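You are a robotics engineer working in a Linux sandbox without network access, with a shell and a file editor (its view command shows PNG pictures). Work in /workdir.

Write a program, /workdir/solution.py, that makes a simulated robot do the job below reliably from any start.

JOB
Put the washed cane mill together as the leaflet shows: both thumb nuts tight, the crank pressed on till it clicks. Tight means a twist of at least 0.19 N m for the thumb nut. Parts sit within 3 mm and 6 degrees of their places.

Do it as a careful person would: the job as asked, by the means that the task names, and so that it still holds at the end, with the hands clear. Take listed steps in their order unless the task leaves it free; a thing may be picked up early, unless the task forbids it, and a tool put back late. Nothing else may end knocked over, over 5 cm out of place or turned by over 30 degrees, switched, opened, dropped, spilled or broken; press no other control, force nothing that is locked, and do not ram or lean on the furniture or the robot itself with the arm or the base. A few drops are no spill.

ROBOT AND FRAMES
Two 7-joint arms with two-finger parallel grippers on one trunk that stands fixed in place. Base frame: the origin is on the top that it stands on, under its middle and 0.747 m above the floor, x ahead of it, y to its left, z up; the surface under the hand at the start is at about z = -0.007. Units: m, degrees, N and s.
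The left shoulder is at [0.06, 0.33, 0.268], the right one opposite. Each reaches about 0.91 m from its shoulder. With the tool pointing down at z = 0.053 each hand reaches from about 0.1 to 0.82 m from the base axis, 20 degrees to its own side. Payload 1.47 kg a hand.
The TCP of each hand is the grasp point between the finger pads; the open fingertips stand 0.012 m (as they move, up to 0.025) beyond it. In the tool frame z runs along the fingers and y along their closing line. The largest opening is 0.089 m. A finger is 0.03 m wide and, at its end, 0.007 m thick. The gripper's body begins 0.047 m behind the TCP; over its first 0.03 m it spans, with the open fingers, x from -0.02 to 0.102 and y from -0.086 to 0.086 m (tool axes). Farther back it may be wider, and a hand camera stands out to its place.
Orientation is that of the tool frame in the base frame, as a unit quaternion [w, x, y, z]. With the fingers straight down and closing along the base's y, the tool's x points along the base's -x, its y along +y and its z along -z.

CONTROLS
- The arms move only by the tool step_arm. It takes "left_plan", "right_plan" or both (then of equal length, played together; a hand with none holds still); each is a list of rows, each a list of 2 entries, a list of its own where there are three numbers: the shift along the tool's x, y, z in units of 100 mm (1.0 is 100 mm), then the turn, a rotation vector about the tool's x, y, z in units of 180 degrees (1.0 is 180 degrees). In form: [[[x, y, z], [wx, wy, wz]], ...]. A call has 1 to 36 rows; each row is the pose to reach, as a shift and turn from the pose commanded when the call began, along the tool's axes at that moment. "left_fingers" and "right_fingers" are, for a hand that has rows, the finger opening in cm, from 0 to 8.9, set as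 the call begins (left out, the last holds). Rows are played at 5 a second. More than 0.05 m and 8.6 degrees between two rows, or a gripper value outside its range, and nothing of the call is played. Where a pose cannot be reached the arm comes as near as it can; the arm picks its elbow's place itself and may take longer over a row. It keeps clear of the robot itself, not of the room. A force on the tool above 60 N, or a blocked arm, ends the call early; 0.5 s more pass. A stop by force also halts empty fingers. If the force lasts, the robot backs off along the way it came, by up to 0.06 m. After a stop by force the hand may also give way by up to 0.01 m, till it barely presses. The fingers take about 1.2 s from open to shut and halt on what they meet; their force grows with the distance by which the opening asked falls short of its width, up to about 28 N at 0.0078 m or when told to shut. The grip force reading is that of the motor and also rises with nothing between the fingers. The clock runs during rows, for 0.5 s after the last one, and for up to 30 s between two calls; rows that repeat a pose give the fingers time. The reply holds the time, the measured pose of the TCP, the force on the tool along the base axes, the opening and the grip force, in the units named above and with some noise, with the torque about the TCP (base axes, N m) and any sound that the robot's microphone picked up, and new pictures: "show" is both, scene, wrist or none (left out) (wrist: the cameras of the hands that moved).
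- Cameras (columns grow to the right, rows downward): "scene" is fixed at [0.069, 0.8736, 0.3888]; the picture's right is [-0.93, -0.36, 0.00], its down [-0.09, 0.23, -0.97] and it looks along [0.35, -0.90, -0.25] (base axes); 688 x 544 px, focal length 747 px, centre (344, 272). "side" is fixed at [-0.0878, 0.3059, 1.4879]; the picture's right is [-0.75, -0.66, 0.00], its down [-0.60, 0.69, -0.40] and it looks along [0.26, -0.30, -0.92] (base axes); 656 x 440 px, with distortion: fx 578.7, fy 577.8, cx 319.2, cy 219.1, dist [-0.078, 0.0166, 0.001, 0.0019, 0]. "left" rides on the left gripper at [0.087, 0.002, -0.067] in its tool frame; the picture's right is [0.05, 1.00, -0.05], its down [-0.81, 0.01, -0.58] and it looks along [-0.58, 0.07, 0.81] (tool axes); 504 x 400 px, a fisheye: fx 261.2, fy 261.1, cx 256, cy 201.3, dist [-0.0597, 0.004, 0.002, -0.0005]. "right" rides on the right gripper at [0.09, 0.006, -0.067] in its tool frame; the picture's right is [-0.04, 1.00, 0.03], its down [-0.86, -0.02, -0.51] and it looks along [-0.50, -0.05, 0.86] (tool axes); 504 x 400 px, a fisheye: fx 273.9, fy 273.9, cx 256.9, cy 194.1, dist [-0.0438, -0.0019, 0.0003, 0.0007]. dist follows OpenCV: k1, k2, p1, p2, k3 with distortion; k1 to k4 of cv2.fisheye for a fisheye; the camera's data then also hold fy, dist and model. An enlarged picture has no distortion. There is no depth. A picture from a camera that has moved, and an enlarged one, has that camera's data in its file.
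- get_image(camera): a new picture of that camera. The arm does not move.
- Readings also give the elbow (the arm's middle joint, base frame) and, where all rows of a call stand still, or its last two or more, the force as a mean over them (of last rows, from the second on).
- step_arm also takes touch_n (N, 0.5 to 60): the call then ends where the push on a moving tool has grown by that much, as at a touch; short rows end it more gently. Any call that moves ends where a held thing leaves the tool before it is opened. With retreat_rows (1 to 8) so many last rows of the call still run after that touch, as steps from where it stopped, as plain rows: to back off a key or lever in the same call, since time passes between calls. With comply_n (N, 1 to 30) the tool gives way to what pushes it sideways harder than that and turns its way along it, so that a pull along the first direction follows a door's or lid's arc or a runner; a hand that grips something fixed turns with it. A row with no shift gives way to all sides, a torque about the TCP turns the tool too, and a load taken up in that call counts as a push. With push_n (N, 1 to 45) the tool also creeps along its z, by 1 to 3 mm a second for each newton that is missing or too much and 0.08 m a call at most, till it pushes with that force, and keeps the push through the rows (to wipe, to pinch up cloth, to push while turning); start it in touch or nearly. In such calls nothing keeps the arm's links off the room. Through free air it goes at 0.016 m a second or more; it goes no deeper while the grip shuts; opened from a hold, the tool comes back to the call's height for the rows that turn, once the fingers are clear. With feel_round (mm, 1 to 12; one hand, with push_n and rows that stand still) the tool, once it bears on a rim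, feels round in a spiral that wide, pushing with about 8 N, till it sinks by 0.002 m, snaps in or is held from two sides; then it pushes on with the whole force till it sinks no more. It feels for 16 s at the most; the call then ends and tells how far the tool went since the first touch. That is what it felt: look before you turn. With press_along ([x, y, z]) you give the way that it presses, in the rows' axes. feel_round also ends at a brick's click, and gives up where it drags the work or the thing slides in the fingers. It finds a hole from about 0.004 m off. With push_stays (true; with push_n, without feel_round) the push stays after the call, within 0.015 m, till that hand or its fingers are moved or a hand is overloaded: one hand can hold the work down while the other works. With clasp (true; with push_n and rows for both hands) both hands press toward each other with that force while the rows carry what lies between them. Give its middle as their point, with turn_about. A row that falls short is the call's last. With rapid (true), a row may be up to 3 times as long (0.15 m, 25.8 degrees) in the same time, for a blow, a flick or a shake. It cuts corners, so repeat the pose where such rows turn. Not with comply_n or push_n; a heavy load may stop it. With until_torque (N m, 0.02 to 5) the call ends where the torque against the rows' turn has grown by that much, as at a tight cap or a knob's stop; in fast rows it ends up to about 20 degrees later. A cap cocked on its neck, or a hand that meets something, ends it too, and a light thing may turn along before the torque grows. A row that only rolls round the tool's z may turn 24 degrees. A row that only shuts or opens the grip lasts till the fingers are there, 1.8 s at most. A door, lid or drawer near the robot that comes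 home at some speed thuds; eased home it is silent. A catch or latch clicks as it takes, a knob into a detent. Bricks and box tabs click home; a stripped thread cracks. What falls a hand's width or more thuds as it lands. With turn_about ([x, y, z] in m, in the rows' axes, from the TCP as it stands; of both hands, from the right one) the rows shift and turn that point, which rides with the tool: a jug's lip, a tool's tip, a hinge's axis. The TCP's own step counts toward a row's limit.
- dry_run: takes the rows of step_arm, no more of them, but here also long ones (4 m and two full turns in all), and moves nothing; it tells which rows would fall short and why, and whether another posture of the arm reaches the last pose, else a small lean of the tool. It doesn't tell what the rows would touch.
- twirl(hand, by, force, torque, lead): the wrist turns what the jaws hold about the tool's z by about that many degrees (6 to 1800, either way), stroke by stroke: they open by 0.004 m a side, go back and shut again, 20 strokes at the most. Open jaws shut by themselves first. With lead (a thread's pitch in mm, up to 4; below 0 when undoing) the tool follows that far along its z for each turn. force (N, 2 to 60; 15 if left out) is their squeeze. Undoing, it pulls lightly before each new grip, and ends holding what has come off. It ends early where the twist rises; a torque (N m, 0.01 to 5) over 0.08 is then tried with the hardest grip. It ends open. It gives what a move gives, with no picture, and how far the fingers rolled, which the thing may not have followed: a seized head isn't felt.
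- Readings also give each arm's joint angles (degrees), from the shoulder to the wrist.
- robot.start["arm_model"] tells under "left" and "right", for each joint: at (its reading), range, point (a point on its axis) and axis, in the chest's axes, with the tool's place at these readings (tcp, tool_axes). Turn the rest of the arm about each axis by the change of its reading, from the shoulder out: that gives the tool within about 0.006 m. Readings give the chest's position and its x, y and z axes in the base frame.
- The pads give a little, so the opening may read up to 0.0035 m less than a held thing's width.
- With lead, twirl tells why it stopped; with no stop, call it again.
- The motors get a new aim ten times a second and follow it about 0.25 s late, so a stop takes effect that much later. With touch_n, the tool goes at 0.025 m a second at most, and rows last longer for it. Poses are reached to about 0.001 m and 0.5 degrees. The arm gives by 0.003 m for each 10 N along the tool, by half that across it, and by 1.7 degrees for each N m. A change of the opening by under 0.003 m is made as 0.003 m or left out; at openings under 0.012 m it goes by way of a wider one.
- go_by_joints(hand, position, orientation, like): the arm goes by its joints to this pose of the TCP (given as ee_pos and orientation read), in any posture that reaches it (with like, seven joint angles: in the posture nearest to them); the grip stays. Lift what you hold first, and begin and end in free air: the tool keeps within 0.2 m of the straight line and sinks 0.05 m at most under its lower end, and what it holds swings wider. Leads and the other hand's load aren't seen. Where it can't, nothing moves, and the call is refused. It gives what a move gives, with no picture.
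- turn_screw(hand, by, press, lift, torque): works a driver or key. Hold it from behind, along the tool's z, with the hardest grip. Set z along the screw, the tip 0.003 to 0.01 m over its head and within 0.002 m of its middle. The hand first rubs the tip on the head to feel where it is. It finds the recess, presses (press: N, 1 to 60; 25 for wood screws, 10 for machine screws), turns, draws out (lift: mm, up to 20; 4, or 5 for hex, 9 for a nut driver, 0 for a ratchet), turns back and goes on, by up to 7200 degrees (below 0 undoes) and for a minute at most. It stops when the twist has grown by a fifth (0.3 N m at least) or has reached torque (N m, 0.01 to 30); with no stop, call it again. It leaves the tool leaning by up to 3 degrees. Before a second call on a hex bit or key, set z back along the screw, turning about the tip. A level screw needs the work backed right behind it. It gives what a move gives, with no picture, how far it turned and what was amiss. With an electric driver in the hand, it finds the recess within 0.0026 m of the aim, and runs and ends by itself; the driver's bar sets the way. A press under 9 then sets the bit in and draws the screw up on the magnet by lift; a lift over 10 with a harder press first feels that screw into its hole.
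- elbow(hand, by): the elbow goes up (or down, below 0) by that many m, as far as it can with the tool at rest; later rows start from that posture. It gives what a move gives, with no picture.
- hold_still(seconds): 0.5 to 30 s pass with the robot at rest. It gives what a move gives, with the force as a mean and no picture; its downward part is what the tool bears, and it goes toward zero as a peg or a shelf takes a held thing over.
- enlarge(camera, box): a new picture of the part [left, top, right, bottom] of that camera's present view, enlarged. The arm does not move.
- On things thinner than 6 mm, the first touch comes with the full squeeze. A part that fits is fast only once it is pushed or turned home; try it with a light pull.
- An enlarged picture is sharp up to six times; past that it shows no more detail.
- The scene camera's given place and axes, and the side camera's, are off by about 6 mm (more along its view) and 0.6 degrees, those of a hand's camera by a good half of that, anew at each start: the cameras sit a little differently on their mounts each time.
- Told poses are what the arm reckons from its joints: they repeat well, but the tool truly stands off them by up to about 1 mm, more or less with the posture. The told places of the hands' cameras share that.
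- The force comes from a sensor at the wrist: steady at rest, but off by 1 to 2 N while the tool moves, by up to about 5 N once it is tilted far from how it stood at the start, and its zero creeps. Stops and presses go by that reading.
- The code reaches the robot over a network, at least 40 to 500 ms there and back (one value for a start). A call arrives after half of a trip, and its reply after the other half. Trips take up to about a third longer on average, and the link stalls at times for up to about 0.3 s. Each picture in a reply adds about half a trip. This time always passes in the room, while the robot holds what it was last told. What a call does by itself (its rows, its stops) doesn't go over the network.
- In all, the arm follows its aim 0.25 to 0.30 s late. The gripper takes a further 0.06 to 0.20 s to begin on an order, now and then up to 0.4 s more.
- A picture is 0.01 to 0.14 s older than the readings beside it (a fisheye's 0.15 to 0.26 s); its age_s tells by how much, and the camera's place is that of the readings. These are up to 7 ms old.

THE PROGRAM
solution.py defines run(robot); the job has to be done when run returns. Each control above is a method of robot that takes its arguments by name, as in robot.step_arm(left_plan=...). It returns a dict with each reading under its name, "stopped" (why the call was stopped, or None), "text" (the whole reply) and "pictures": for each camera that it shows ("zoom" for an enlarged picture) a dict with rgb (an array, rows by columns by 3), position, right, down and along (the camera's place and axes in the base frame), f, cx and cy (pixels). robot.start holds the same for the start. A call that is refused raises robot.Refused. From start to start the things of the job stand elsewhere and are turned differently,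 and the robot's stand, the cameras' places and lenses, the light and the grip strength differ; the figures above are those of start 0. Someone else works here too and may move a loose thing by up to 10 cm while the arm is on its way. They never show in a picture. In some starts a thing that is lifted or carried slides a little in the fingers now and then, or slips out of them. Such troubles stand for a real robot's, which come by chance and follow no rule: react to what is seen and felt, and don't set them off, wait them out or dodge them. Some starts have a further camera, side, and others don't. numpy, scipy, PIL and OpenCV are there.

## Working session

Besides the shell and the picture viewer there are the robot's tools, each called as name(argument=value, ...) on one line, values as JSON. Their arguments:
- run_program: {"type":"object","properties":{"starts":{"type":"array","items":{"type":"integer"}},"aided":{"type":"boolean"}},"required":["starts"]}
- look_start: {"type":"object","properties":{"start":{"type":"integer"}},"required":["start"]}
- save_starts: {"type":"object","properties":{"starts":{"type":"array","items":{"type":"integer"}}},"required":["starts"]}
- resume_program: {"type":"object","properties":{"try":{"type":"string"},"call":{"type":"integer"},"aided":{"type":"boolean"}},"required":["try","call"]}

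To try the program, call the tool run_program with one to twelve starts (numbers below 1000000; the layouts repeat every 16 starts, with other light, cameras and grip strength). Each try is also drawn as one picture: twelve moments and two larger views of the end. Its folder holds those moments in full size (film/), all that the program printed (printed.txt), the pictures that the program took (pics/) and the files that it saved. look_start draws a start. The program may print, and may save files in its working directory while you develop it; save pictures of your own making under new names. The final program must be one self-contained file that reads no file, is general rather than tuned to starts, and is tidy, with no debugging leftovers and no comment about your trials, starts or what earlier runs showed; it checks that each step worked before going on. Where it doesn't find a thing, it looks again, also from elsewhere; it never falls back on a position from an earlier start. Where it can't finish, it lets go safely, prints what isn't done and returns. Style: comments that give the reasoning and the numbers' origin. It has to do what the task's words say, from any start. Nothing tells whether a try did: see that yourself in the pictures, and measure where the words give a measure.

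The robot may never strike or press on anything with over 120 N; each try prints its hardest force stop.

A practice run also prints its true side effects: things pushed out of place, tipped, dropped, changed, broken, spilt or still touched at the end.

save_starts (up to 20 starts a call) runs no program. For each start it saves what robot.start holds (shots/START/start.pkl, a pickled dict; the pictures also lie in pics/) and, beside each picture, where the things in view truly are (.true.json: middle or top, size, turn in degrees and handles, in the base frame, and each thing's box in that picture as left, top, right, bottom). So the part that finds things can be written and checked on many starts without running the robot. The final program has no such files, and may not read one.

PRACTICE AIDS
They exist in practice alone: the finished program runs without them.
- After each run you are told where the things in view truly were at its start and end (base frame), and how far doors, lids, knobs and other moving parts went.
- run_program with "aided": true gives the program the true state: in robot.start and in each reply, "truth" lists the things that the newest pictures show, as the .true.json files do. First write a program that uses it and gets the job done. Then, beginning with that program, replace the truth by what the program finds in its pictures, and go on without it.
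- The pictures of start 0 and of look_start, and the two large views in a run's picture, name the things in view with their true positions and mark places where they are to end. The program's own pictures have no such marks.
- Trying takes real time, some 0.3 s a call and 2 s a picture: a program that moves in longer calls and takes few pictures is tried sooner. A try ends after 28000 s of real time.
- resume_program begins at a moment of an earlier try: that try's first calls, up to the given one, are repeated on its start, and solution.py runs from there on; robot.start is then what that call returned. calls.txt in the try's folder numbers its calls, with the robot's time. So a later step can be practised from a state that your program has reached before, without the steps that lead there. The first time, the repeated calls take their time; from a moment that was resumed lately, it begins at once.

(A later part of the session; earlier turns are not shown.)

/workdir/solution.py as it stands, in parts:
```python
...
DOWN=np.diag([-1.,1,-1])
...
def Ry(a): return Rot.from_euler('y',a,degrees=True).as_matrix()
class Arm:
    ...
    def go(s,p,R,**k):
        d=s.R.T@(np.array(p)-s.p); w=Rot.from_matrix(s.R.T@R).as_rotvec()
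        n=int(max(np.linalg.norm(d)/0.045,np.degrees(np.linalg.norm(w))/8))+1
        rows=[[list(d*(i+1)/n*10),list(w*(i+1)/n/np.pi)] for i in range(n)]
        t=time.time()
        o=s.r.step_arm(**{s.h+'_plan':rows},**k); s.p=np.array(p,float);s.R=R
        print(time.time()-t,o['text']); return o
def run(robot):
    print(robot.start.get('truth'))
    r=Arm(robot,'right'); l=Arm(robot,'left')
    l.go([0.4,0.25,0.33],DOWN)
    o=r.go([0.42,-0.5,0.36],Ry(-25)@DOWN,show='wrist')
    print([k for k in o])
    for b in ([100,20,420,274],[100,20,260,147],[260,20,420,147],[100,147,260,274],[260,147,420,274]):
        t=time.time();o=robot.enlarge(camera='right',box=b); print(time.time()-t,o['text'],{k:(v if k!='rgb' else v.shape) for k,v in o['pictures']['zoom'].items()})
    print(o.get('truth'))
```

run_program(starts=[0], aided=true)

```text
start 0: the program ran to its end; ended at 5 s after 7 calls; force stops 0; side effects: none; picture: runs/002_start0/film.png
truly, at the start (base frame, m): short-axle roller middle [0.48, -0.138, 0.051], turned -14.0 degrees; long-axle roller middle [0.346, 0.36, 0.063], turned -150.0 degrees; short-axle roller middle [0.139, -0.002, 0.051], turned -66.0 degrees; flanged bush middle [0.22, -0.025, 0.003], turned -8.0 degrees; flanged bush middle [0.244, -0.084, 0.003], turned -116.0 degrees; flanged bush middle [0.543, -0.065, 0.003], turned 47.0 degrees; flanged bush middle [0.424, -0.05, 0.003], turned -96.0 degrees; flanged bush middle [0.48, 0.319, 0.003], turned 169.0 degrees; flanged bush middle [0.585, 0.104, 0.003], turned 61.0 degrees; mill top plate middle [0.201, -0.431, 0.014], turned -91.0 degrees; feed plate middle [0.333, -0.521, 0.035], turned -94.0 degrees; juice chute middle [0.407, -0.664, 0.002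], turned -176.0 degrees; tasting cup middle [0.444, -0.415, 0.008], turned -5.0 degrees; juice strainer middle [0.276, -0.66, 0.002], turned -48.0 degrees; thumb nut middle [0.351, -0.389, 0.006], turned -127.0 degrees; thumb nut middle [0.429, -0.552, 0.001], turned -20.0 degrees
truly, at the end (base frame, m): short-axle roller middle [0.48, -0.138, 0.051], turned -14.0 degrees; long-axle roller middle [0.346, 0.36, 0.063], turned -150.0 degrees; short-axle roller middle [0.139, -0.002, 0.051], turned -66.0 degrees; flanged bush middle [0.22, -0.025, 0.003], turned -8.0 degrees; flanged bush middle [0.244, -0.084, 0.003], turned -116.0 degrees; flanged bush middle [0.543, -0.065, 0.003], turned 47.0 degrees; flanged bush middle [0.424, -0.05, 0.003], turned -96.0 degrees; flanged bush middle [0.48, 0.319, 0.003], turned 169.0 degrees; flanged bush middle [0.585, 0.104, 0.003], turned 61.0 degrees; mill top plate middle [0.201, -0.431, 0.014], turned -91.0 degrees; feed plate middle [0.333, -0.521, 0.035], turned -94.0 degrees; juice chute middle [0.407, -0.664, 0.002], turned -176.0 degrees; tasting cup middle [0.444, -0.415, 0.008], turned -5.0 degrees; juice strainer middle [0.276, -0.66, 0.002], turned -48.0 degrees; thumb nut middle [0.351, -0.389, 0.006], turned -127.0 degrees; thumb nut middle [0.429, -0.552, 0.001], turned -20.0 degrees
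': array([ 0.5678, -0.0199,  0.8229]), 'along': array([ 0.8216, -0.0495, -0.568 ]), 'f': 709.5, 'cx': -8.3, 'cy': 198.2, 'age_s': 0.166, 'rgb': (504, 504, 3)}
[{'name': 'short-axle roller', 'centre': [0.48, -0.138, 0.051], 'size': [0.061, 0.06, 0.116], 'yaw': -14.0, 'tilt': 0, 'foot_top_z': [-0.007, 0.109]}, {'name': 'long-axle roller', 'centre': [0.346, 0.36, 0.063], 'size': [0.061, 0.06, 0.141], 'yaw': -150.0, 'tilt': 0, 'foot_top_z': [-0.007, 0.134]}, {'name': 'short-axle roller', 'centre': [0.139, -0.002, 0.051], 'size': [0.061, 0.06, 0.116], 'yaw': -66.0, 'tilt': 0, 'foot_top_z': [-0.007, 0.109]}, {'name': 'flanged bush', 'centre': [0.22, -0.025, 0.003], 'size': [0.027, 0.027, 0.02], 'yaw': -8.0, 'tilt': 0, 'foot_top_z': [-0.007, 0.012]}, {'name': 'flanged bush', 'centre': [0.244, -0.084, 0.003], 'size': [0.027, 0.027, 0.02], 'yaw': -116.0, 'tilt': 0, 'foot_top_z': [-0.007, 0.012]}, {'name': 'flanged bush', 'centre': [0.543, -0.065, 0.003], 'size': [0.027, 0.027, 0.02], 'yaw': 47.0, 'tilt': 0, 'foot_top_z': [-0.007, 0.012]}, {'name': 'flanged bush', 'centre': [0.424, -0.05, 0.003], 'size': [0.027, 0.027, 0.02], 'yaw': -96.0, 'tilt': 0, 'foot_top_z': [-0.007, 0.012]}, {'name': 'flanged bush', 'centre': [0.48, 0.319, 0.003], 'size': [0.027, 0.027, 0.02], 'yaw': 169.0, 'tilt': 0, 'foot_top_z': [-0.007, 0.012]}, {'name': 'flanged bush', 'centre': [0.585, 0.104, 0.003], 'size': [0.027, 0.027, 0.02], 'yaw': 61.0, 'tilt': 0, 'foot_top_z': [-0.007, 0.012]}, {'name': 'mill top plate', 'centre': [0.201, -0.431, 0.014], 'size': [0.25, 0.041, 0.012], 'yaw': -91.0, 'tilt': 0, 'foot_top_z': [0.008, 0.02]}, {'name': 'feed plate', 'centre': [0.333, -0.521, 0.035], 'size': [0.049, 0.005, 0.072], 'yaw': -94.0, 'tilt': 0, 'foot_top_z': [-0.001, 0.071]}, {'name': 'juice chute', 'centre':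 [0.407, -0.664, 0.002], 'size': [0.027, 0.059, 0.028], 'yaw': -176.0, 'tilt': 20, 'foot_top_z': [-0.021, 0.026]}, {'name': 'tasting cup', 'centre': [0.444, -0.415, 0.008], 'size': [0.051, 0.051, 0.031], 'yaw': -5.0, 'tilt': 0, 'foot_top_z': [-0.007, 0.024]}, {'name': 'juice strainer', 'centre': [0.276, -0.66, 0.002], 'size': [0.054, 0.054, 0.019], 'yaw': -48.0, 'tilt': 0, 'foot_top_z': [-0.007, 0.011]}, {'name': 'thumb nut', 'centre': [0.351, -0.389, 0.006], 'size': [0.029, 0.029, 0.016], 'yaw': -127.0, 'tilt': 0, 'foot_top_z': [-0.001, 0.014]}, {'name': 'thumb nut', 'centre': [0.429, -0.552, 0.001], 'size': [0.029, 0.029, 0.016], 'yaw': -20.0, 'tilt': 0, 'foot_top_z': [-0.007, 0.008]}]
```

```bash
cd /workdir; ls -R runs/002_start0; cut -c1-700 runs/002_start0/printed.txt | head -70; cat runs/002_start0/calls.txt | cut -c1-300
```

```text
runs/002_start0:
calls.txt
film
film.png
pics
printed.txt
solution.py

runs/002_start0/film:
00_0s.png
01_0s.png
02_0s.png
03_0s.png
04_0s.png
05_0s.png
06_5s.png
07_5s.png
08_5s.png
09_5s.png
10_5s.png
11_5s.png

runs/002_start0/pics:
000_left.json
000_left.png
000_right.json
000_right.png
000_scene.json
000_scene.png
000_side.json
000_side.png
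002_right.json
002_right.png
003_zoom.json
003_zoom.png
004_zoom.json
004_zoom.png
005_zoom.json
005_zoom.png
006_zoom.json
006_zoom.png
007_zoom.json
007_zoom.png
[{'name': 'short-axle roller', 'centre': [0.48, -0.138, 0.051], 'size': [0.061, 0.06, 0.116], 'yaw': -14.0, 'tilt': 0, 'foot_top_z': [-0.007, 0.109]}, {'name': 'long-axle roller', 'centre': [0.346, 0.36, 0.063], 'size': [0.061, 0.06, 0.141], 'yaw': -150.0, 'tilt': 0, 'foot_top_z': [-0.007, 0.134]}, {'name': 'short-axle roller', 'centre': [0.139, -0.002, 0.051], 'size': [0.061, 0.06, 0.116], 'yaw': -66.0, 'tilt': 0, 'foot_top_z': [-0.007, 0.109]}, {'name': 'flanged bush', 'centre': [0.22, -0.025, 0.003], 'size': [0.027, 0.027, 0.02], 'yaw': -8.0, 'tilt': 0, 'foot_top_z': [-0.007, 0.012]}, {'name': 'flanged bush', 'centre': [0.244, -0.084, 0.003], 'size': [0.027, 0.027, 0.02], 'yaw': -116.0, '
1.9484567642211914 t: 2.8
left_ee_pos: [0.3998, 0.2499, 0.3305]
left_orientation: [-0.001, 0.001, 1.0, 0.0]
left_ft_force: [-0.1, -0.3, -0.3]
left_torque: [0.05, -0.02, 0.0]
left_gripper_width: 0.0888
left_gripper_force: 0.1
left_joint angles: [15.9, -25.1, -2.1, 124.3, -0.9, 80.9, -165.9]
left_elbow: [-0.0141, 0.353, 0.5559]
right_ee_pos: [0.3606, -0.5296, 0.373]
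right_orientation: [0.0, 0.0, 1.0, 0.0]
right_ft_force: [-0.1, -0.1, 0.0]
right_torque: [0.01, -0.02, 0.0]
right_gripper_width: 0.0888
right_gripper_force: 0.0
right_joint angles: [-53.2, -23.0, 15.1, 114.7, 5.9, 87.5, 140.5]
right_elbow: [0.0299, -0.2681, 0.558]
left joints allow a turn about the tool's z of: [10.0, -360.0]
chest position: [0.0, 0.0001, 0.268]
chest axes: [[1.0, 0.0, 0.0], [0.0, 1.0, 0.0], [0.0, 0.0, 1.0]]
1.8050181865692139 t: 4.2
left_ee_pos: [0.3998, 0.2498, 0.3304]
left_orientation: [-0.001, 0.001, 1.0, 0.0]
left_ft_force: [-0.2, -0.4, -0.2]
left_torque: [0.06, -0.04, 0.0]
left_gripper_width: 0.0888
left_gripper_force: 0.1
left_joint angles: [15.9, -25.1, -2.1, 124.3, -0.9, 80.9, -165.9]
left_elbow: [-0.013, 0.3529, 0.5561]
right_ee_pos: [0.4202, -0.4997, 0.36]
right_orientation: [0.217, -0.001, 0.976, 0.0]
right_ft_force: [0.1, -0.9, 0.0]
right_torque: [0.12, 0.01, 0.06]
right_gripper_width: 0.0888
right_gripper_force: 0.0
right_joint angles: [-47.7, -33.6, 12.0, 132.4, 24.2, 61.8, 135.5]
right_elbow: [-0.0121, -0.2339, 0.541]
right joints allow a turn about the tool's z of: [70.0, -360.0]
chest position: [0.0, 0.0001, 0.268]
chest axes: [[1.0, 0.0, 0.0], [0.0, 1.0, 0.0], [0.0, 0.0, 1.0]]
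['stopped', 'text', 't', 'left_ee_pos', 'left_orientation', 'left_ft_force', 'left_torque', 'left_gripper_width', 'left_gripper_force', 'left_joint angles', 'left_elbow', 'right_ee_pos', 'right_orientation', 'right_ft_force', 'right_torque', 'right_gripper_width', 'right_gripper_force', 'right_joint angles', 'right_elbow', "right joints allow a turn about the tool's z of", 'chest position', 'chest axes', 'truth', 'pictures']
0.5592348575592041 1.09 times; it has an f, cx and cy of its own {'position': array([ 0.311 , -0.4935,  0.3838]), 'right': array([ 0.0523,  0.9985, -0.0117]), 'down': array([ 0.5681, -0.0201,  0.8227]), 'along': array([ 0.8213, -0.0496, -0.5683]), 'f': 298.3, 'cx': 244.7, 'cy': 337.3, 'age_s': 0.168, 'rgb': (504, 504, 3)}
0.5251657962799072 2.20 times; it has an f, cx and cy of its own {'position': array([ 0.311 , -0.4935,  0.3837]), 'right': array([ 0.0521,  0.9986, -0.0117]), 'down': array([ 0.5681, -0.02  ,  0.8227]), 'along': array([ 0.8214, -0.0495, -0.5683]), 'f': 603.9, 'cx': 495.7, 'cy': 579.5, 'age_s': 0.181, 'rgb': (504, 504, 3)}
0.5064928531646729 2.15 times; it has an f, cx and cy of its own {'position': array([ 0.311 , -0.4935,  0.3837]), 'right': array([ 0.0521,  0.9986, -0.0117]), 'down': array([ 0.5679, -0.02  ,  0.8228]), 'along': array([ 0.8215, -0.0495, -0.5681]), 'f': 587.9, 'cx': -6.9, 'cy': 575.5, 'age_s': 0.172, 'rgb': (504, 504, 3)}
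0.5161654949188232 2.64 times; it has an f, cx and cy of its own {'position': array([ 0.311 , -0.4936,  0.3837]), 'right': array([ 0.0521,  0.9986, -0.0117]), 'down': array([ 0.5679, -0.02  ,  0.8229]), 'along': array([ 0.8215, -0.0495, -0.5681]), 'f': 723.1, 'cx': 495.2, 'cy': 197.9, 'age_s': 0.175, 'rgb': (504, 504, 3)}
0.5592291355133057 2.59 times; it has an f, cx and cy of its own {'position': array([ 0.3109, -0.4936,  0.3837]), 'right': array([ 0.0521,  0.9986, -0.0118]), 'down': array([ 0.5678, -0.0199,  0.8229]), 'along': array([ 0.8216, -0.0495, -0.568 ]), 'f': 709.5, 'cx': -8.3, 'cy': 198.2, 'age_s': 0.166, 'rgb': (504, 504, 3)}
[{'name': 'short-axle roller', 'centre': [0.48, -0.138, 0.051], 'size': [0.061, 0.06, 0.116], 'yaw': -14.0, 'tilt': 0, 'foot_top_z': [-0.007, 0.109]}, {'name': 'long-axle roller', 'centre': [0.346, 0.36, 0.063], 'size': [0.061, 0.06, 0.141], 'yaw': -150.0, 'tilt': 0, 'foot_top_z': [-0.007, 0.134]}, {'name': 'short-axle roller', 'centre': [0.139, -0.002, 0.051], 'size': [0.061, 0.06, 0.116], 'yaw': -66.0, 'tilt': 0, 'foot_top_z': [-0.007, 0.109]}, {'name': 'flanged bush', 'centre': [0.22, -0.025, 0.003], 'size': [0.027, 0.027, 0.02], 'yaw': -8.0, 'tilt': 0, 'foot_top_z': [-0.007, 0.012]}, {'name': 'flanged bush', 'centre': [0.244, -0.084, 0.003], 'size': [0.027, 0.027, 0.02], 'yaw': -116.0, '
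1 2.8 s step_arm
2 4.2 s step_arm
3 4.3 s enlarge
4 4.4 s enlarge
5 4.5 s enlarge
6 4.5 s enlarge
7 4.6 s enlarge
```

View /workdir/runs/002_start0/film.png

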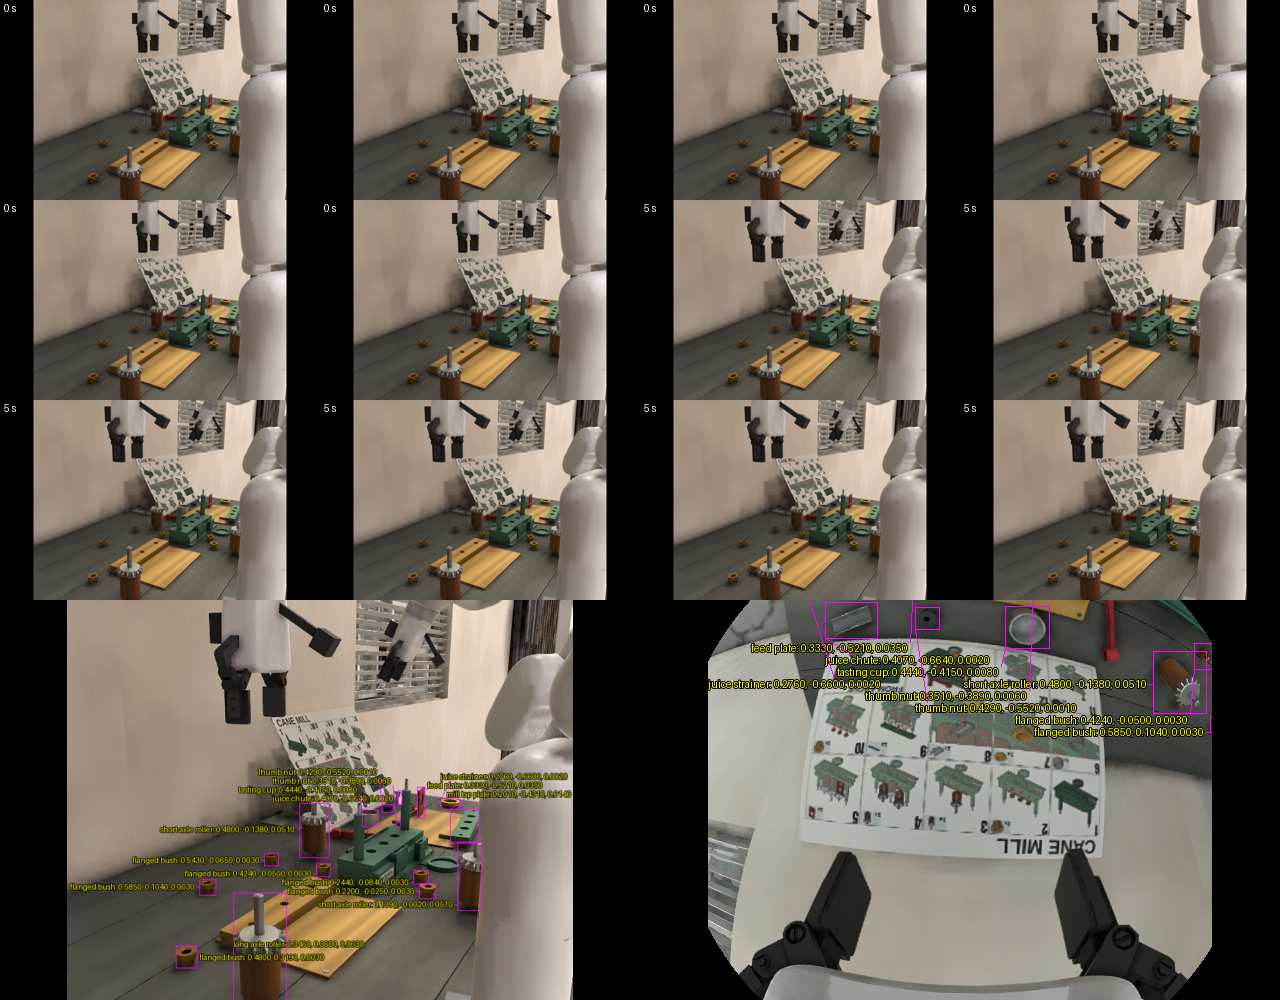

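```bash
cd /workdir; python3 - <<'EOF'
s=open('solution.py').read()
s=s[:s.index('def run')]+'''
def run(robot):
    r=Arm(robot,'right'); l=Arm(robot,'left')
    l.go([0.4,0.25,0.33],DOWN)
    o=r.go([0.42,-0.5,0.36],Ry(-25)@DOWN,show='wrist')
    for cy,xs in ((195,(365,305,240,180,125)),(130,(355,305,243,190,135)),(75,(350,300,225,150))):
        for cx in xs:
            w=36 if cy>100 else 42
            robot.enlarge(camera='right',box=[cx-w,cy-w,cx+w,cy+w])
'''
s=s.replace("print(time.time()-t,o['text']); ","")
open('solution.py','w').write(s)
EOF
```

```text
(no output)
```

run_program(starts=[0], aided=true)

```text
start 0: the program ran to its end; ended at 5 s after 16 calls; force stops 0; side effects: none; picture: runs/003_start0/film.png
truly, at the start (base frame, m): short-axle roller middle [0.48, -0.138, 0.051], turned -14.0 degrees; long-axle roller middle [0.346, 0.36, 0.063], turned -150.0 degrees; short-axle roller middle [0.139, -0.002, 0.051], turned -66.0 degrees; flanged bush middle [0.22, -0.025, 0.003], turned -8.0 degrees; flanged bush middle [0.244, -0.084, 0.003], turned -116.0 degrees; flanged bush middle [0.543, -0.065, 0.003], turned 47.0 degrees; flanged bush middle [0.424, -0.05, 0.003], turned -96.0 degrees; flanged bush middle [0.48, 0.319, 0.003], turned 169.0 degrees; flanged bush middle [0.585, 0.104, 0.003], turned 61.0 degrees; mill top plate middle [0.201, -0.431, 0.014], turned -91.0 degrees; feed plate middle [0.333, -0.521, 0.035], turned -94.0 degrees; juice chute middle [0.407, -0.664, 0.002], turned -176.0 degrees; tasting cup middle [0.444, -0.415, 0.008], turned -5.0 degrees; juice strainer middle [0.276, -0.66, 0.002], turned -48.0 degrees; thumb nut middle [0.351, -0.389, 0.006], turned -127.0 degrees; thumb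 nut middle [0.429, -0.552, 0.001], turned -20.0 degrees
truly, at the end (base frame, m): short-axle roller middle [0.48, -0.138, 0.051], turned -14.0 degrees; long-axle roller middle [0.346, 0.36, 0.063], turned -150.0 degrees; short-axle roller middle [0.139, -0.002, 0.051], turned -66.0 degrees; flanged bush middle [0.22, -0.025, 0.003], turned -8.0 degrees; flanged bush middle [0.244, -0.084, 0.003], turned -116.0 degrees; flanged bush middle [0.543, -0.065, 0.003], turned 47.0 degrees; flanged bush middle [0.424, -0.05, 0.003], turned -96.0 degrees; flanged bush middle [0.48, 0.319, 0.003], turned 169.0 degrees; flanged bush middle [0.585, 0.104, 0.003], turned 61.0 degrees; mill top plate middle [0.201, -0.431, 0.014], turned -91.0 degrees; feed plate middle [0.333, -0.521, 0.035], turned -94.0 degrees; juice chute middle [0.407, -0.664, 0.002], turned -176.0 degrees; tasting cup middle [0.444, -0.415, 0.008], turned -5.0 degrees; juice strainer middle [0.276, -0.66, 0.002], turned -48.0 degrees; thumb nut middle [0.351, -0.389, 0.006], turned -127.0 degrees; thumb nut middle [0.429, -0.552, 0.001], turned -20.0 degrees
```

```bash
cd /workdir; cat > tile.py <<'EOF'
import sys,glob
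from PIL import Image, ImageDraw
def tile(files,out,cols=4,rot=0,size=None):
    ims=[Image.open(f).convert('RGB') for f in files]
    if rot: ims=[i.rotate(rot) for i in ims]
    if size: ims=[i.resize((size,int(i.height*size/i.width)),Image.LANCZOS) for i in ims]
    w=max(i.width for i in ims);h=max(i.height for i in ims)
    rows=(len(ims)+cols-1)//cols
    W=Image.new('RGB',(w*min(cols,len(ims)),h*rows))
    for k,i in enumerate(ims):
        ImageDraw.Draw(i).text((2,2),files[k].split('/')[-1][:-4],fill=(255,255,0))
        W.paste(i,((k%cols)*w,(k//cols)*h))
    W.save(out)
if __name__=='__main__':
    import argparse
    a=argparse.ArgumentParser();a.add_argument('files',nargs='+');a.add_argument('-o',default='v/t.png');a.add_argument('-c',type=int,default=4);a.add_argument('-r',type=int,default=0);a.add_argument('-s',type=int)
    a=a.parse_args();tile(a.files,a.o,a.c,a.r,a.s)
EOF
python3 tile.py -r 180 -o v/a.png $(ls runs/003_start0/pics/*zoom.png | head -8); python3 tile.py -r 180 -c 3 -o v/b.png $(ls runs/003_start0/pics/*zoom.png | tail -6)
```

```text
(no output)
```

View /workdir/v/a.png

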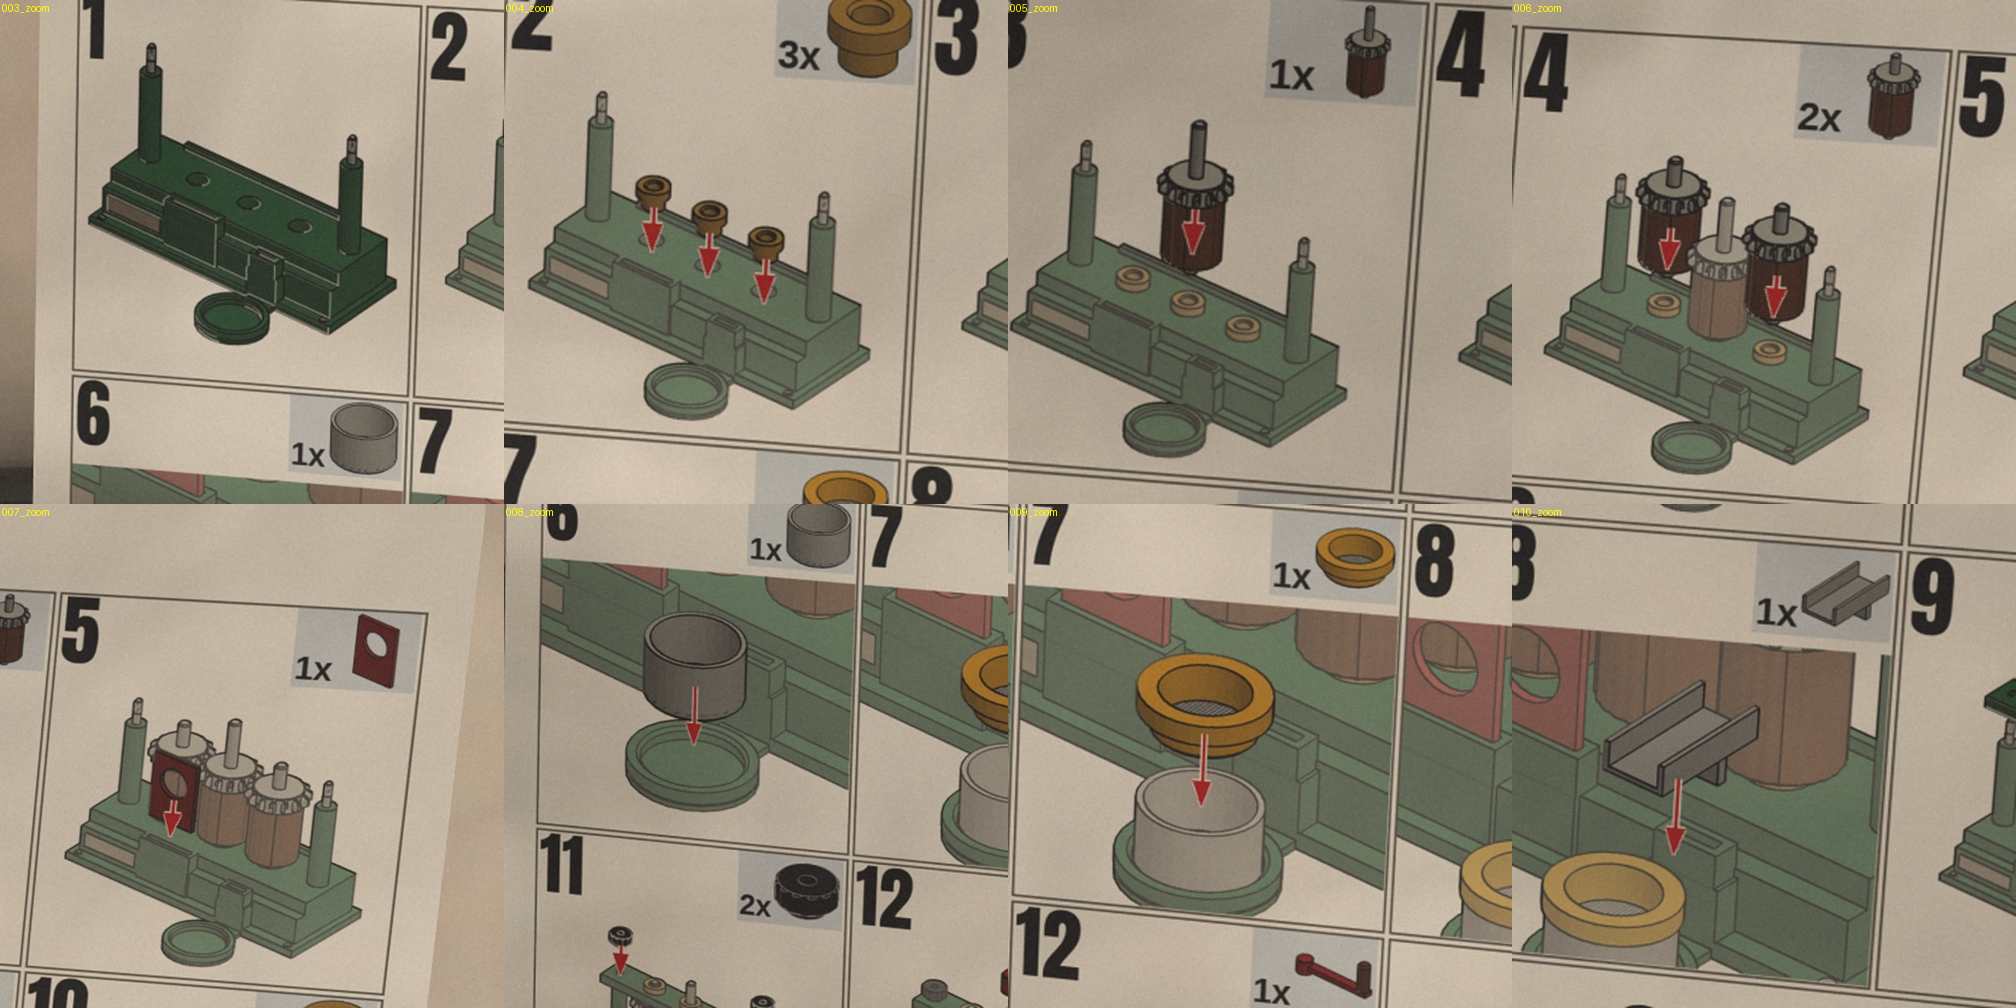

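View /workdir/v/b.png

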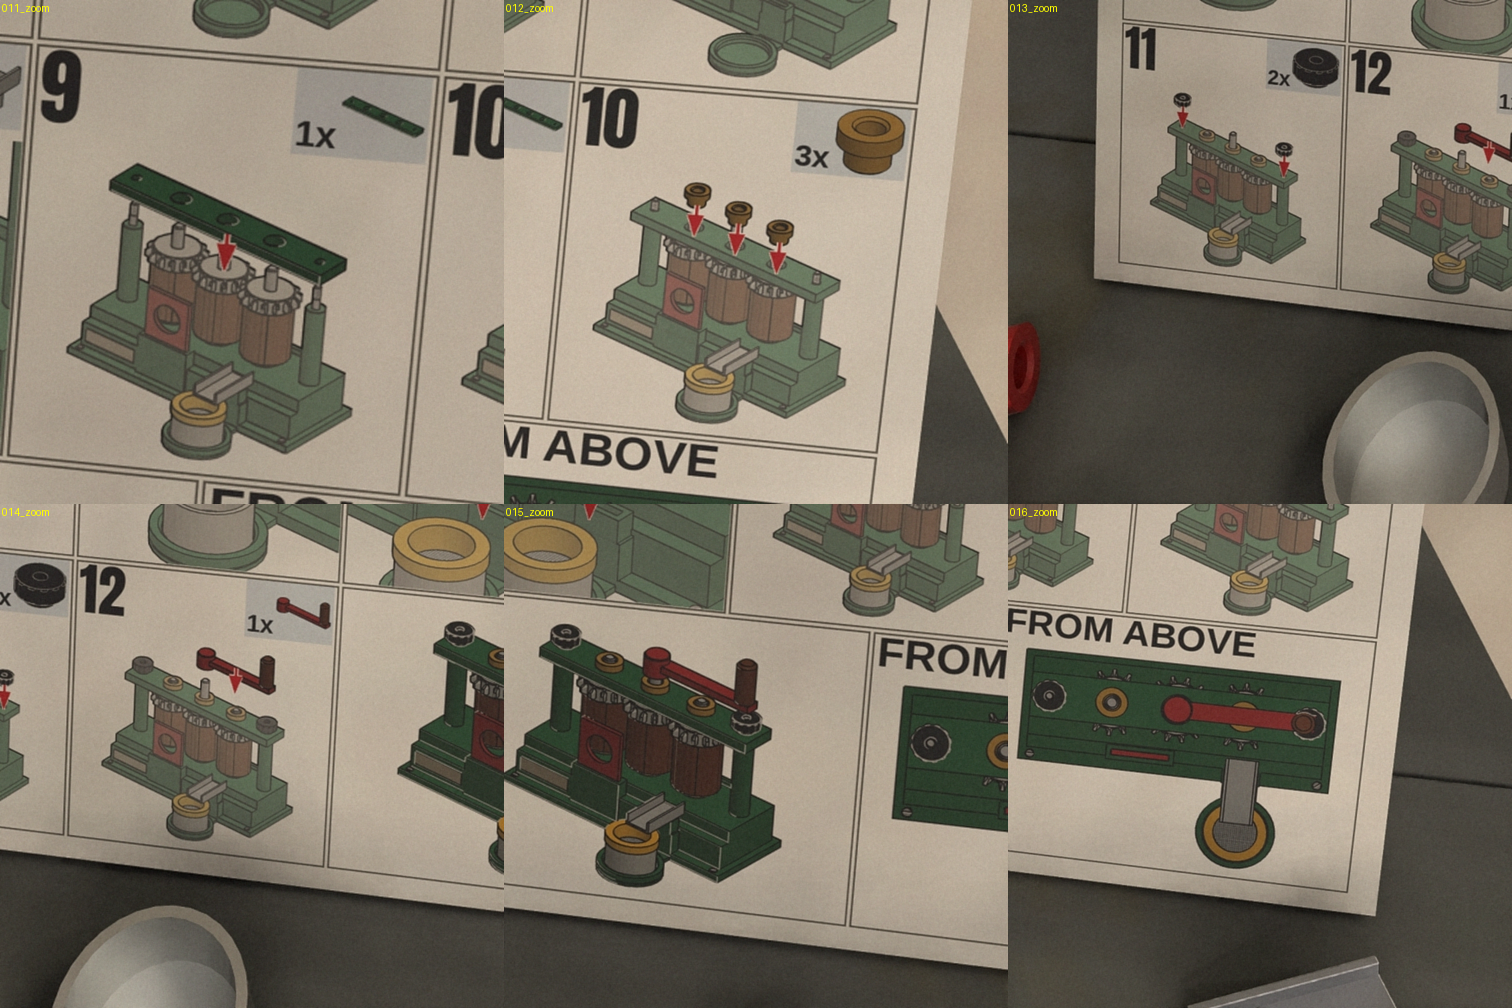

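save_starts(starts=[16,27,1001,500002,43])

```text
shots/16: start.pkl, pics/000_scene.true.json, pics/000_right.true.json, pics/000_left.true.json, pics/000_side.true.json
shots/27: start.pkl, pics/000_scene.true.json, pics/000_right.true.json, pics/000_left.true.json, pics/000_side.true.json
shots/1001: start.pkl, pics/000_scene.true.json, pics/000_right.true.json, pics/000_left.true.json, pics/000_side.true.json
shots/500002: start.pkl, pics/000_scene.true.json, pics/000_right.true.json, pics/000_left.true.json, pics/000_side.true.json
shots/43: start.pkl, pics/000_scene.true.json, pics/000_right.true.json, pics/000_left.true.json, pics/000_side.true.json
```

```bash
cd /workdir; python3 - <<'EOF'
import pickle,json,glob,numpy as np,os
from scipy.spatial.transform import Rotation as Rot
np.set_printoptions(precision=3,suppress=True,linewidth=200)
def q2R(q): return Rot.from_quat([q[1],q[2],q[3],q[0]]).as_matrix()
for s in sorted(int(x) for x in os.listdir('shots')):
    S=pickle.load(open(f'shots/{s}/start.pkl','rb'))
    for h in ('left','right'):
        p=S['pictures'][h];R=q2R(S[h+'_orientation']);t=np.array(S[h+'_ee_pos'])
        print(s,h[0],t,S[h+'_joint angles'][6],R.T@(p['position']-t),R.T@p['along'],R.T@p['right'],p['f'],p.get('model'),p['rgb'].shape[:2])
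    p=S['pictures']['scene']; print('    scene',p['position'],p['along'],p['f'],list(S['pictures']))
for s in (16,1001,500002):
    t=json.load(open(f'shots/{s}/pics/000_scene.true.json'))
    print(s,[(th['centre'],th['size'][2],th['yaw']) for th in t['things'][:4]])
EOF
```

```text
0 l [ 0.463 -0.019  0.332] -137.2 [ 0.087  0.002 -0.068] [-0.578  0.068  0.813] [ 0.049  0.998 -0.048] 261.2 fisheye (400, 504)
0 r [ 0.361 -0.53   0.373] 140.5 [ 0.089  0.006 -0.068] [-0.504 -0.05   0.863] [-0.044  0.999  0.033] 273.9 fisheye (400, 504)
    scene [0.069 0.874 0.389] [ 0.351 -0.903 -0.247] 747.3 ['scene', 'right', 'left', 'side']
1 l [0.419 0.196 0.366] -132.6 [ 0.091 -0.002 -0.066] [-0.511 -0.003  0.86 ] [0.021 1.    0.016] 249.8 fisheye (400, 504)
1 r [ 0.365 -0.141  0.357] -140.0 [ 0.092  0.004 -0.066] [-0.473 -0.008  0.881] [0.017 1.    0.018] 277.2 fisheye (400, 504)
    scene [0.62  1.34  0.768] [-0.217 -0.846 -0.488] 747.3 ['scene', 'right', 'left', 'side']
2 l [0.337 0.2   0.372] -145.1 [ 0.088  0.006 -0.066] [-0.565 -0.029  0.824] [-0.102  0.994 -0.034] 247.2 fisheye (400, 504)
2 r [ 0.39  -0.045  0.321] -139.7 [ 0.088  0.    -0.065] [-0.555  0.008  0.832] [-0.063  0.997 -0.051] 277.8 fisheye (400, 504)
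    scene [-0.093  0.014  0.785] [ 0.475  0.102 -0.874] 303.3 ['scene', 'right', 'left', 'side']
3 l [0.378 0.364 0.306] 154.7 [ 0.092  0.004 -0.065] [-0.579  0.004  0.815] [-0.037  0.999 -0.031] 267.3 fisheye (400, 504)
3 r [0.391 0.022 0.391] -133.0 [ 0.085 -0.001 -0.064] [-0.51   0.009  0.86 ] [0.071 0.997 0.031] 265.0 fisheye (400, 504)
    scene [ 0.484 -1.268  0.592] [-0.123  0.926 -0.356] 747.3 ['scene', 'right', 'left', 'side']
4 l [0.425 0.314 0.341] -156.6 [ 0.091 -0.002 -0.067] [-0.579  0.029  0.815] [0.054 0.999 0.003] 262.8 fisheye (400, 504)
4 r [ 0.386 -0.066  0.336] -141.4 [ 0.087  0.002 -0.068] [-0.48  -0.064  0.875] [-0.116  0.993  0.009] 254.8 fisheye (400, 504)
    scene [0.742 1.411 0.644] [-0.282 -0.867 -0.412] 747.3 ['scene', 'right', 'left', 'side']
5 l [0.385 0.071 0.363] -141.7 [ 0.089 -0.005 -0.064] [-0.449 -0.03   0.893] [-0.071  0.997 -0.003] 257.4 fisheye (400, 504)
5 r [ 0.366 -0.283  0.35 ] -145.7 [ 0.085 -0.    -0.064] [-0.485 -0.038  0.873] [-0.055  0.998  0.012] 252.0 fisheye (400, 504)
    scene [-0.097 -0.012  0.782] [ 0.429 -0.083 -0.9  ] 292.7 ['scene', 'right', 'left', 'side']
6 l [0.462 0.425 0.337] 159.2 [ 0.09  -0.001 -0.067] [-0.449 -0.043  0.892] [-0.05   0.999  0.023] 261.7 fisheye (400, 504)
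6 r [ 0.462 -0.026  0.335] -142.1 [ 0.086 -0.001 -0.068] [-0.523  0.033  0.852] [0.076 0.997 0.009] 271.7 fisheye (400, 504)
    scene [0.408 0.994 0.435] [-0.18  -0.913 -0.366] 572.8 ['scene', 'right', 'left', 'side']
7 l [0.396 0.239 0.332] -142.9 [ 0.093 -0.001 -0.065] [-0.582 -0.058  0.811] [-0.038  0.998  0.043] 285.0 fisheye (400, 504)
7 r [ 0.384 -0.078  0.413] -142.1 [ 0.088  0.002 -0.07 ] [-0.577  0.041  0.815] [-0.049  0.995 -0.085] 244.2 fisheye (400, 504)
    scene [0.654 0.873 0.531] [-0.468 -0.786 -0.405] 692.1 ['scene', 'right', 'left', 'side']
8 l [0.391 0.008 0.417] -135.9 [ 0.086 -0.004 -0.064] [-0.46   0.049  0.887] [ 0.004  0.998 -0.054] 263.4 fisheye (400, 504)
8 r [ 0.35  -0.425  0.39 ] 145.1 [ 0.084 -0.005 -0.066] [-0.467  0.045  0.883] [ 0.019  0.999 -0.04 ] 249.9 fisheye (400, 504)
    scene [ 0.345 -1.061  0.426] [-0.094  0.932 -0.35 ] 583.5 ['scene', 'right', 'left', 'side']
9 l [0.366 0.284 0.318] -138.4 [ 0.089  0.003 -0.064] [-0.504  0.005  0.864] [-0.01   1.    -0.011] 272.0 fisheye (400, 504)
9 r [0.391 0.005 0.38 ] -134.8 [ 0.087 -0.    -0.066] [-0.548  0.063  0.834] [-0.008  0.997 -0.081] 271.1 fisheye (400, 504)
    scene [0.314 1.091 0.466] [-0.044 -0.918 -0.395] 570.5 ['scene', 'right', 'left', 'side']
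10 l [0.384 0.259 0.322] -153.7 [ 0.09  -0.002 -0.063] [-0.579 -0.051  0.814] [-0.007  0.998  0.058] 256.7 fisheye (400, 504)
10 r [ 0.382 -0.086  0.363] -141.3 [ 0.085 -0.002 -0.063] [-0.509 -0.025  0.86 ] [-0.074  0.997 -0.015] 275.9 fisheye (400, 504)
    scene [ 0.34  -1.007  0.395] [ 0.021  0.951 -0.309] 623.0 ['scene', 'right', 'left', 'side']
12 l [0.341 0.192 0.398] -148.9 [ 0.096  0.002 -0.067] [-0.581 -0.06   0.811] [-0.014  0.998  0.063] 266.5 fisheye (400, 504)
12 r [ 0.369 -0.132  0.388] -140.1 [ 0.086  0.003 -0.066] [-0.531  0.023  0.847] [0.046 0.999 0.001] 262.1 fisheye (400, 504)
    scene [ 0.098 -1.008  0.577] [ 0.186  0.858 -0.479] 591.0 ['scene', 'right', 'left', 'side']
13 l [0.334 0.205 0.384] -148.8 [ 0.091 -0.001 -0.065] [-0.556 -0.044  0.83 ] [-0.104  0.995 -0.016] 271.5 fisheye (400, 504)
13 r [ 0.38  -0.095  0.306] -141.0 [ 0.088 -0.005 -0.067] [-0.475 -0.011  0.88 ] [0.083 0.995 0.057] 255.0 fisheye (400, 504)
    scene [ 0.167 -0.878  0.601] [ 0.209  0.839 -0.503] 603.6 ['scene', 'right', 'left', 'side']
14 l [0.38  0.094 0.319] -141.0 [ 0.085  0.001 -0.065] [-0.571  0.06   0.819] [ 0.057  0.998 -0.033] 269.7 fisheye (400, 504)
14 r [ 0.32  -0.225  0.409] -139.2 [ 0.087  0.001 -0.067] [-0.517  0.017  0.856] [0.072 0.997 0.024] 241.7 fisheye (400, 504)
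    scene [-0.091 -0.007  0.787] [ 0.501 -0.05  -0.864] 279.9 ['scene', 'right', 'left', 'side']
15 l [ 0.391 -0.022  0.382] -133.1 [ 0.091  0.005 -0.067] [-0.572 -0.061  0.818] [-0.006  0.998  0.07 ] 267.4 fisheye (400, 504)
15 r [ 0.367 -0.525  0.307] 138.6 [ 0.087 -0.004 -0.068] [-0.582 -0.006  0.813] [0.03  0.999 0.029] 239.7 fisheye (400, 504)
    scene [0.566 0.714 0.437] [-0.319 -0.873 -0.369] 574.2 ['scene', 'right', 'left', 'side']
16 l [ 0.315 -0.058  0.413] -123.3 [ 0.089 -0.002 -0.065] [-0.488  0.042  0.872] [-0.007  0.999 -0.052] 244.8 fisheye (400, 504)
16 r [ 0.357 -0.532  0.369] 139.4 [ 0.09   0.001 -0.064] [-0.486  0.044  0.873] [ 0.047  0.999 -0.024] 280.0 fisheye (400, 504)
    scene [0.536 0.858 0.371] [-0.25  -0.922 -0.296] 700.6 ['scene', 'right', 'left', 'side']
27 l [ 0.318 -0.041  0.42 ] -124.2 [ 0.085 -0.    -0.064] [-0.533  0.014  0.846] [ 0.016  1.    -0.006] 277.6 fisheye (400, 504)
27 r [ 0.069 -0.731  0.349] 91.5 [ 0.089  0.001 -0.066] [-0.525  0.023  0.851] [-0.011  0.999 -0.033] 287.7 fisheye (400, 504)
    scene [0.532 0.742 0.377] [-0.26  -0.93  -0.259] 747.3 ['scene', 'right', 'left', 'side']
43 l [ 0.387 -0.055  0.291] -130.0 [ 0.088  0.005 -0.069] [-0.588 -0.004  0.809] [-0.045  0.999 -0.027] 278.8 fisheye (400, 504)
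43 r [ 0.068 -0.73   0.344] 91.9 [ 0.086  0.004 -0.066] [-0.482 -0.052  0.875] [-0.117  0.993 -0.005] 264.0 fisheye (400, 504)
    scene [ 0.546 -1.577  0.473] [-0.275  0.924 -0.266] 747.3 ['scene', 'right', 'left', 'side']
1001 l [0.353 0.299 0.383] -143.2 [ 0.093 -0.001 -0.065] [-0.507 -0.051  0.86 ] [-0.111  0.994 -0.006] 265.7 fisheye (400, 504)
1001 r [ 0.317 -0.043  0.402] -132.9 [ 0.091  0.002 -0.065] [-0.483 -0.055  0.874] [-0.111  0.994  0.001] 253.8 fisheye (400, 504)
    scene [-0.048  1.05   0.463] [ 0.44  -0.828 -0.347] 664.0 ['scene', 'right', 'left', 'side']
500002 l [0.334 0.204 0.414] -138.7 [ 0.085 -0.001 -0.066] [-0.57  -0.057  0.82 ] [-0.012  0.998  0.062] 260.9 fisheye (400, 504)
500002 r [ 0.381 -0.091  0.307] -141.2 [ 0.094 -0.002 -0.068] [-0.52   0.033  0.853] [-0.016  0.999 -0.049] 259.9 fisheye (400, 504)
    scene [0.239 1.179 0.451] [ 0.088 -0.936 -0.34 ] 654.8 ['scene', 'right', 'left', 'side']
16 [([0.48, -0.138, 0.051], 0.116, -14.0), ([0.346, 0.36, 0.063], 0.141, -150.0), ([0.139, -0.002, 0.051], 0.116, -66.0), ([0.22, -0.025, 0.003], 0.02, -8.0)]
1001 [([0.282, 0.46, 0.033], 0.113, 83.0), ([0.514, 0.17, 0.068], 0.137, 180.0), ([0.296, 0.278, 0.056], 0.113, -93.0), ([0.203, 0.192, 0.009], 0.019, 8.0)]
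500002 [([0.458, 0.131, 0.054], 0.114, 17.0), ([0.145, 0.492, 0.066], 0.138, 164.0), ([0.416, 0.648, 0.025], 0.114, -171.0), ([0.53, 0.291, 0.007], 0.019, 176.0)]
```

```bash
cd /workdir; cat > probe_base.py <<'EOF'
import numpy as np, time, pickle, cv2
from scipy.spatial.transform import Rotation as Rot
def q2R(q): return Rot.from_quat([q[1],q[2],q[3],q[0]]).as_matrix()
DOWN=np.diag([-1.,1,-1])
def Rz(a): return Rot.from_euler('z',a,degrees=True).as_matrix()
def Ry(a): return Rot.from_euler('y',a,degrees=True).as_matrix()
def Rx(a): return Rot.from_euler('x',a,degrees=True).as_matrix()
class Arm:
    def __init__(s,robot,h):
        s.r=robot;s.h=h;s.p=np.array(robot.start[h+'_ee_pos']);s.R=q2R(robot.start[h+'_orientation'])
        c=robot.start['pictures'].get(h) or robot.get_image(camera=h)['pictures'][h]; s.c=c
        s.cp=s.R.T@(c['position']-s.p); s.cR=s.R.T@np.array([c['right'],c['down'],c['along']]).T
    def go(s,p,R,**k):
        d=s.R.T@(np.array(p)-s.p); w=Rot.from_matrix(s.R.T@R).as_rotvec()
        n=int(max(np.linalg.norm(d)/0.045,np.degrees(np.linalg.norm(w))/8))+1
        rows=[[list(d*(i+1)/n*10),list(w*(i+1)/n/np.pi)] for i in range(n)]
        rows+=rows[-1:]*2
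        o=s.r.step_arm(**{s.h+'_plan':rows},**k); s.p=np.array(p,float);s.R=R
        e=np.array(o[s.h+'_ee_pos'])-s.p
        print(s.h,np.round(p,3),'err',np.round(e*1000,1),np.round(Rot.from_matrix(R.T@q2R(o[s.h+'_orientation'])).as_rotvec(degrees=True),2),o['stopped'],o[s.h+'_joint angles'])
        s.o=o
        return o
    def look(s,target,az,tilt,dist,half):
        """camera looks toward azimuth az, tilt from straight down"""
        Rc=Rz(az)@Ry(-tilt)@np.array([[0,1,0],[1,0,0],[0,0,-1.]]).T
        R=Rc@s.cR.T; p=np.array(target)-Rc[:,2]*dist-R@s.cp
        s.go(p,R); return s.zoom(target,half)
    def zoom(s,target,half):
        R=q2R(s.o[s.h+'_orientation']);p=np.array(s.o[s.h+'_ee_pos'])
        x=(R@s.cR).T@(np.array(target)-p-R@s.cp)
        pts=np.array([x+[a*half,b*half,0] for a,b in((-1,0),(1,0),(0,1),(0,-1))])
        r=np.hypot(pts[:,0],pts[:,1]);th=np.arctan2(r,pts[:,2]);k=s.c['dist']
        td=th*(1+k[0]*th**2+k[1]*th**4+k[2]*th**6+k[3]*th**8)
        u=s.c['cx']+s.c['f']*td*pts[:,0]/r;v=s.c['cy']+s.c['fy']*td*pts[:,1]/r
        return s.r.enlarge(camera=s.h,box=[max(0,int(u.min())),max(0,int(v.min())),min(504,int(u.max()+1)),min(400,int(v.max()+1))])
EOF
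cat probe_base.py > solution.py; cat >> solution.py <<'EOF'
def run(robot):
    r=Arm(robot,'right'); l=Arm(robot,'left')
    l.go([0.35,0.25,0.33],DOWN)
    # long roller
    l.look([0.346,0.36,0.09],0,0,0.25,0.05)
    l.go([0.40,0.22,0.3],Rz(60)@DOWN)
    l.look([0.346,0.36,0.063],90,70,0.30,0.085)
    l.zoom([0.346,0.36,0.01],0.04);l.zoom([0.346,0.36,0.1],0.04)
    l.zoom([0.48,0.319,0.003],0.03)
    l.go([0.40,0.22,0.3],Rz(60)@DOWN)
    l.look([0.585,0.104,0.003],0,65,0.2,0.025)
    l.look([0.585,0.104,0.003],0,10,0.2,0.025)
    l.go([0.35,0.25,0.33],DOWN)
    m=[0.335,-0.19,0.05]
    r.look(m,0,0,0.36,0.17)
    for dy in(-0.07,0,0.07): r.zoom([0.33,-0.19+dy,0.05],0.06)
    r.zoom([0.25,-0.22,0.02],0.06)
    r.look(m,0,30,0.36,0.17)
    r.look([0.33,-0.5,0.],0,0,0.36,0.2)
    for t,h in (([0.407,-0.664,0.002],0.04),([0.276,-0.66,0.002],0.035),([0.351,-0.389,0.006],0.025),([0.42,-0.3,0.005],0.08),([0.333,-0.521,0.035],0.05)):
        r.look(t,0,5,0.26,h)
    r.go([0.3,-0.5,0.3],Rz(-60)@DOWN)
    r.look([0.34,-0.66,0.002],-90,55,0.3,0.12)
    r.zoom([0.407,-0.664,0.002],0.04);r.zoom([0.276,-0.66,0.002],0.035)
EOF
```

```text
(no output)
```

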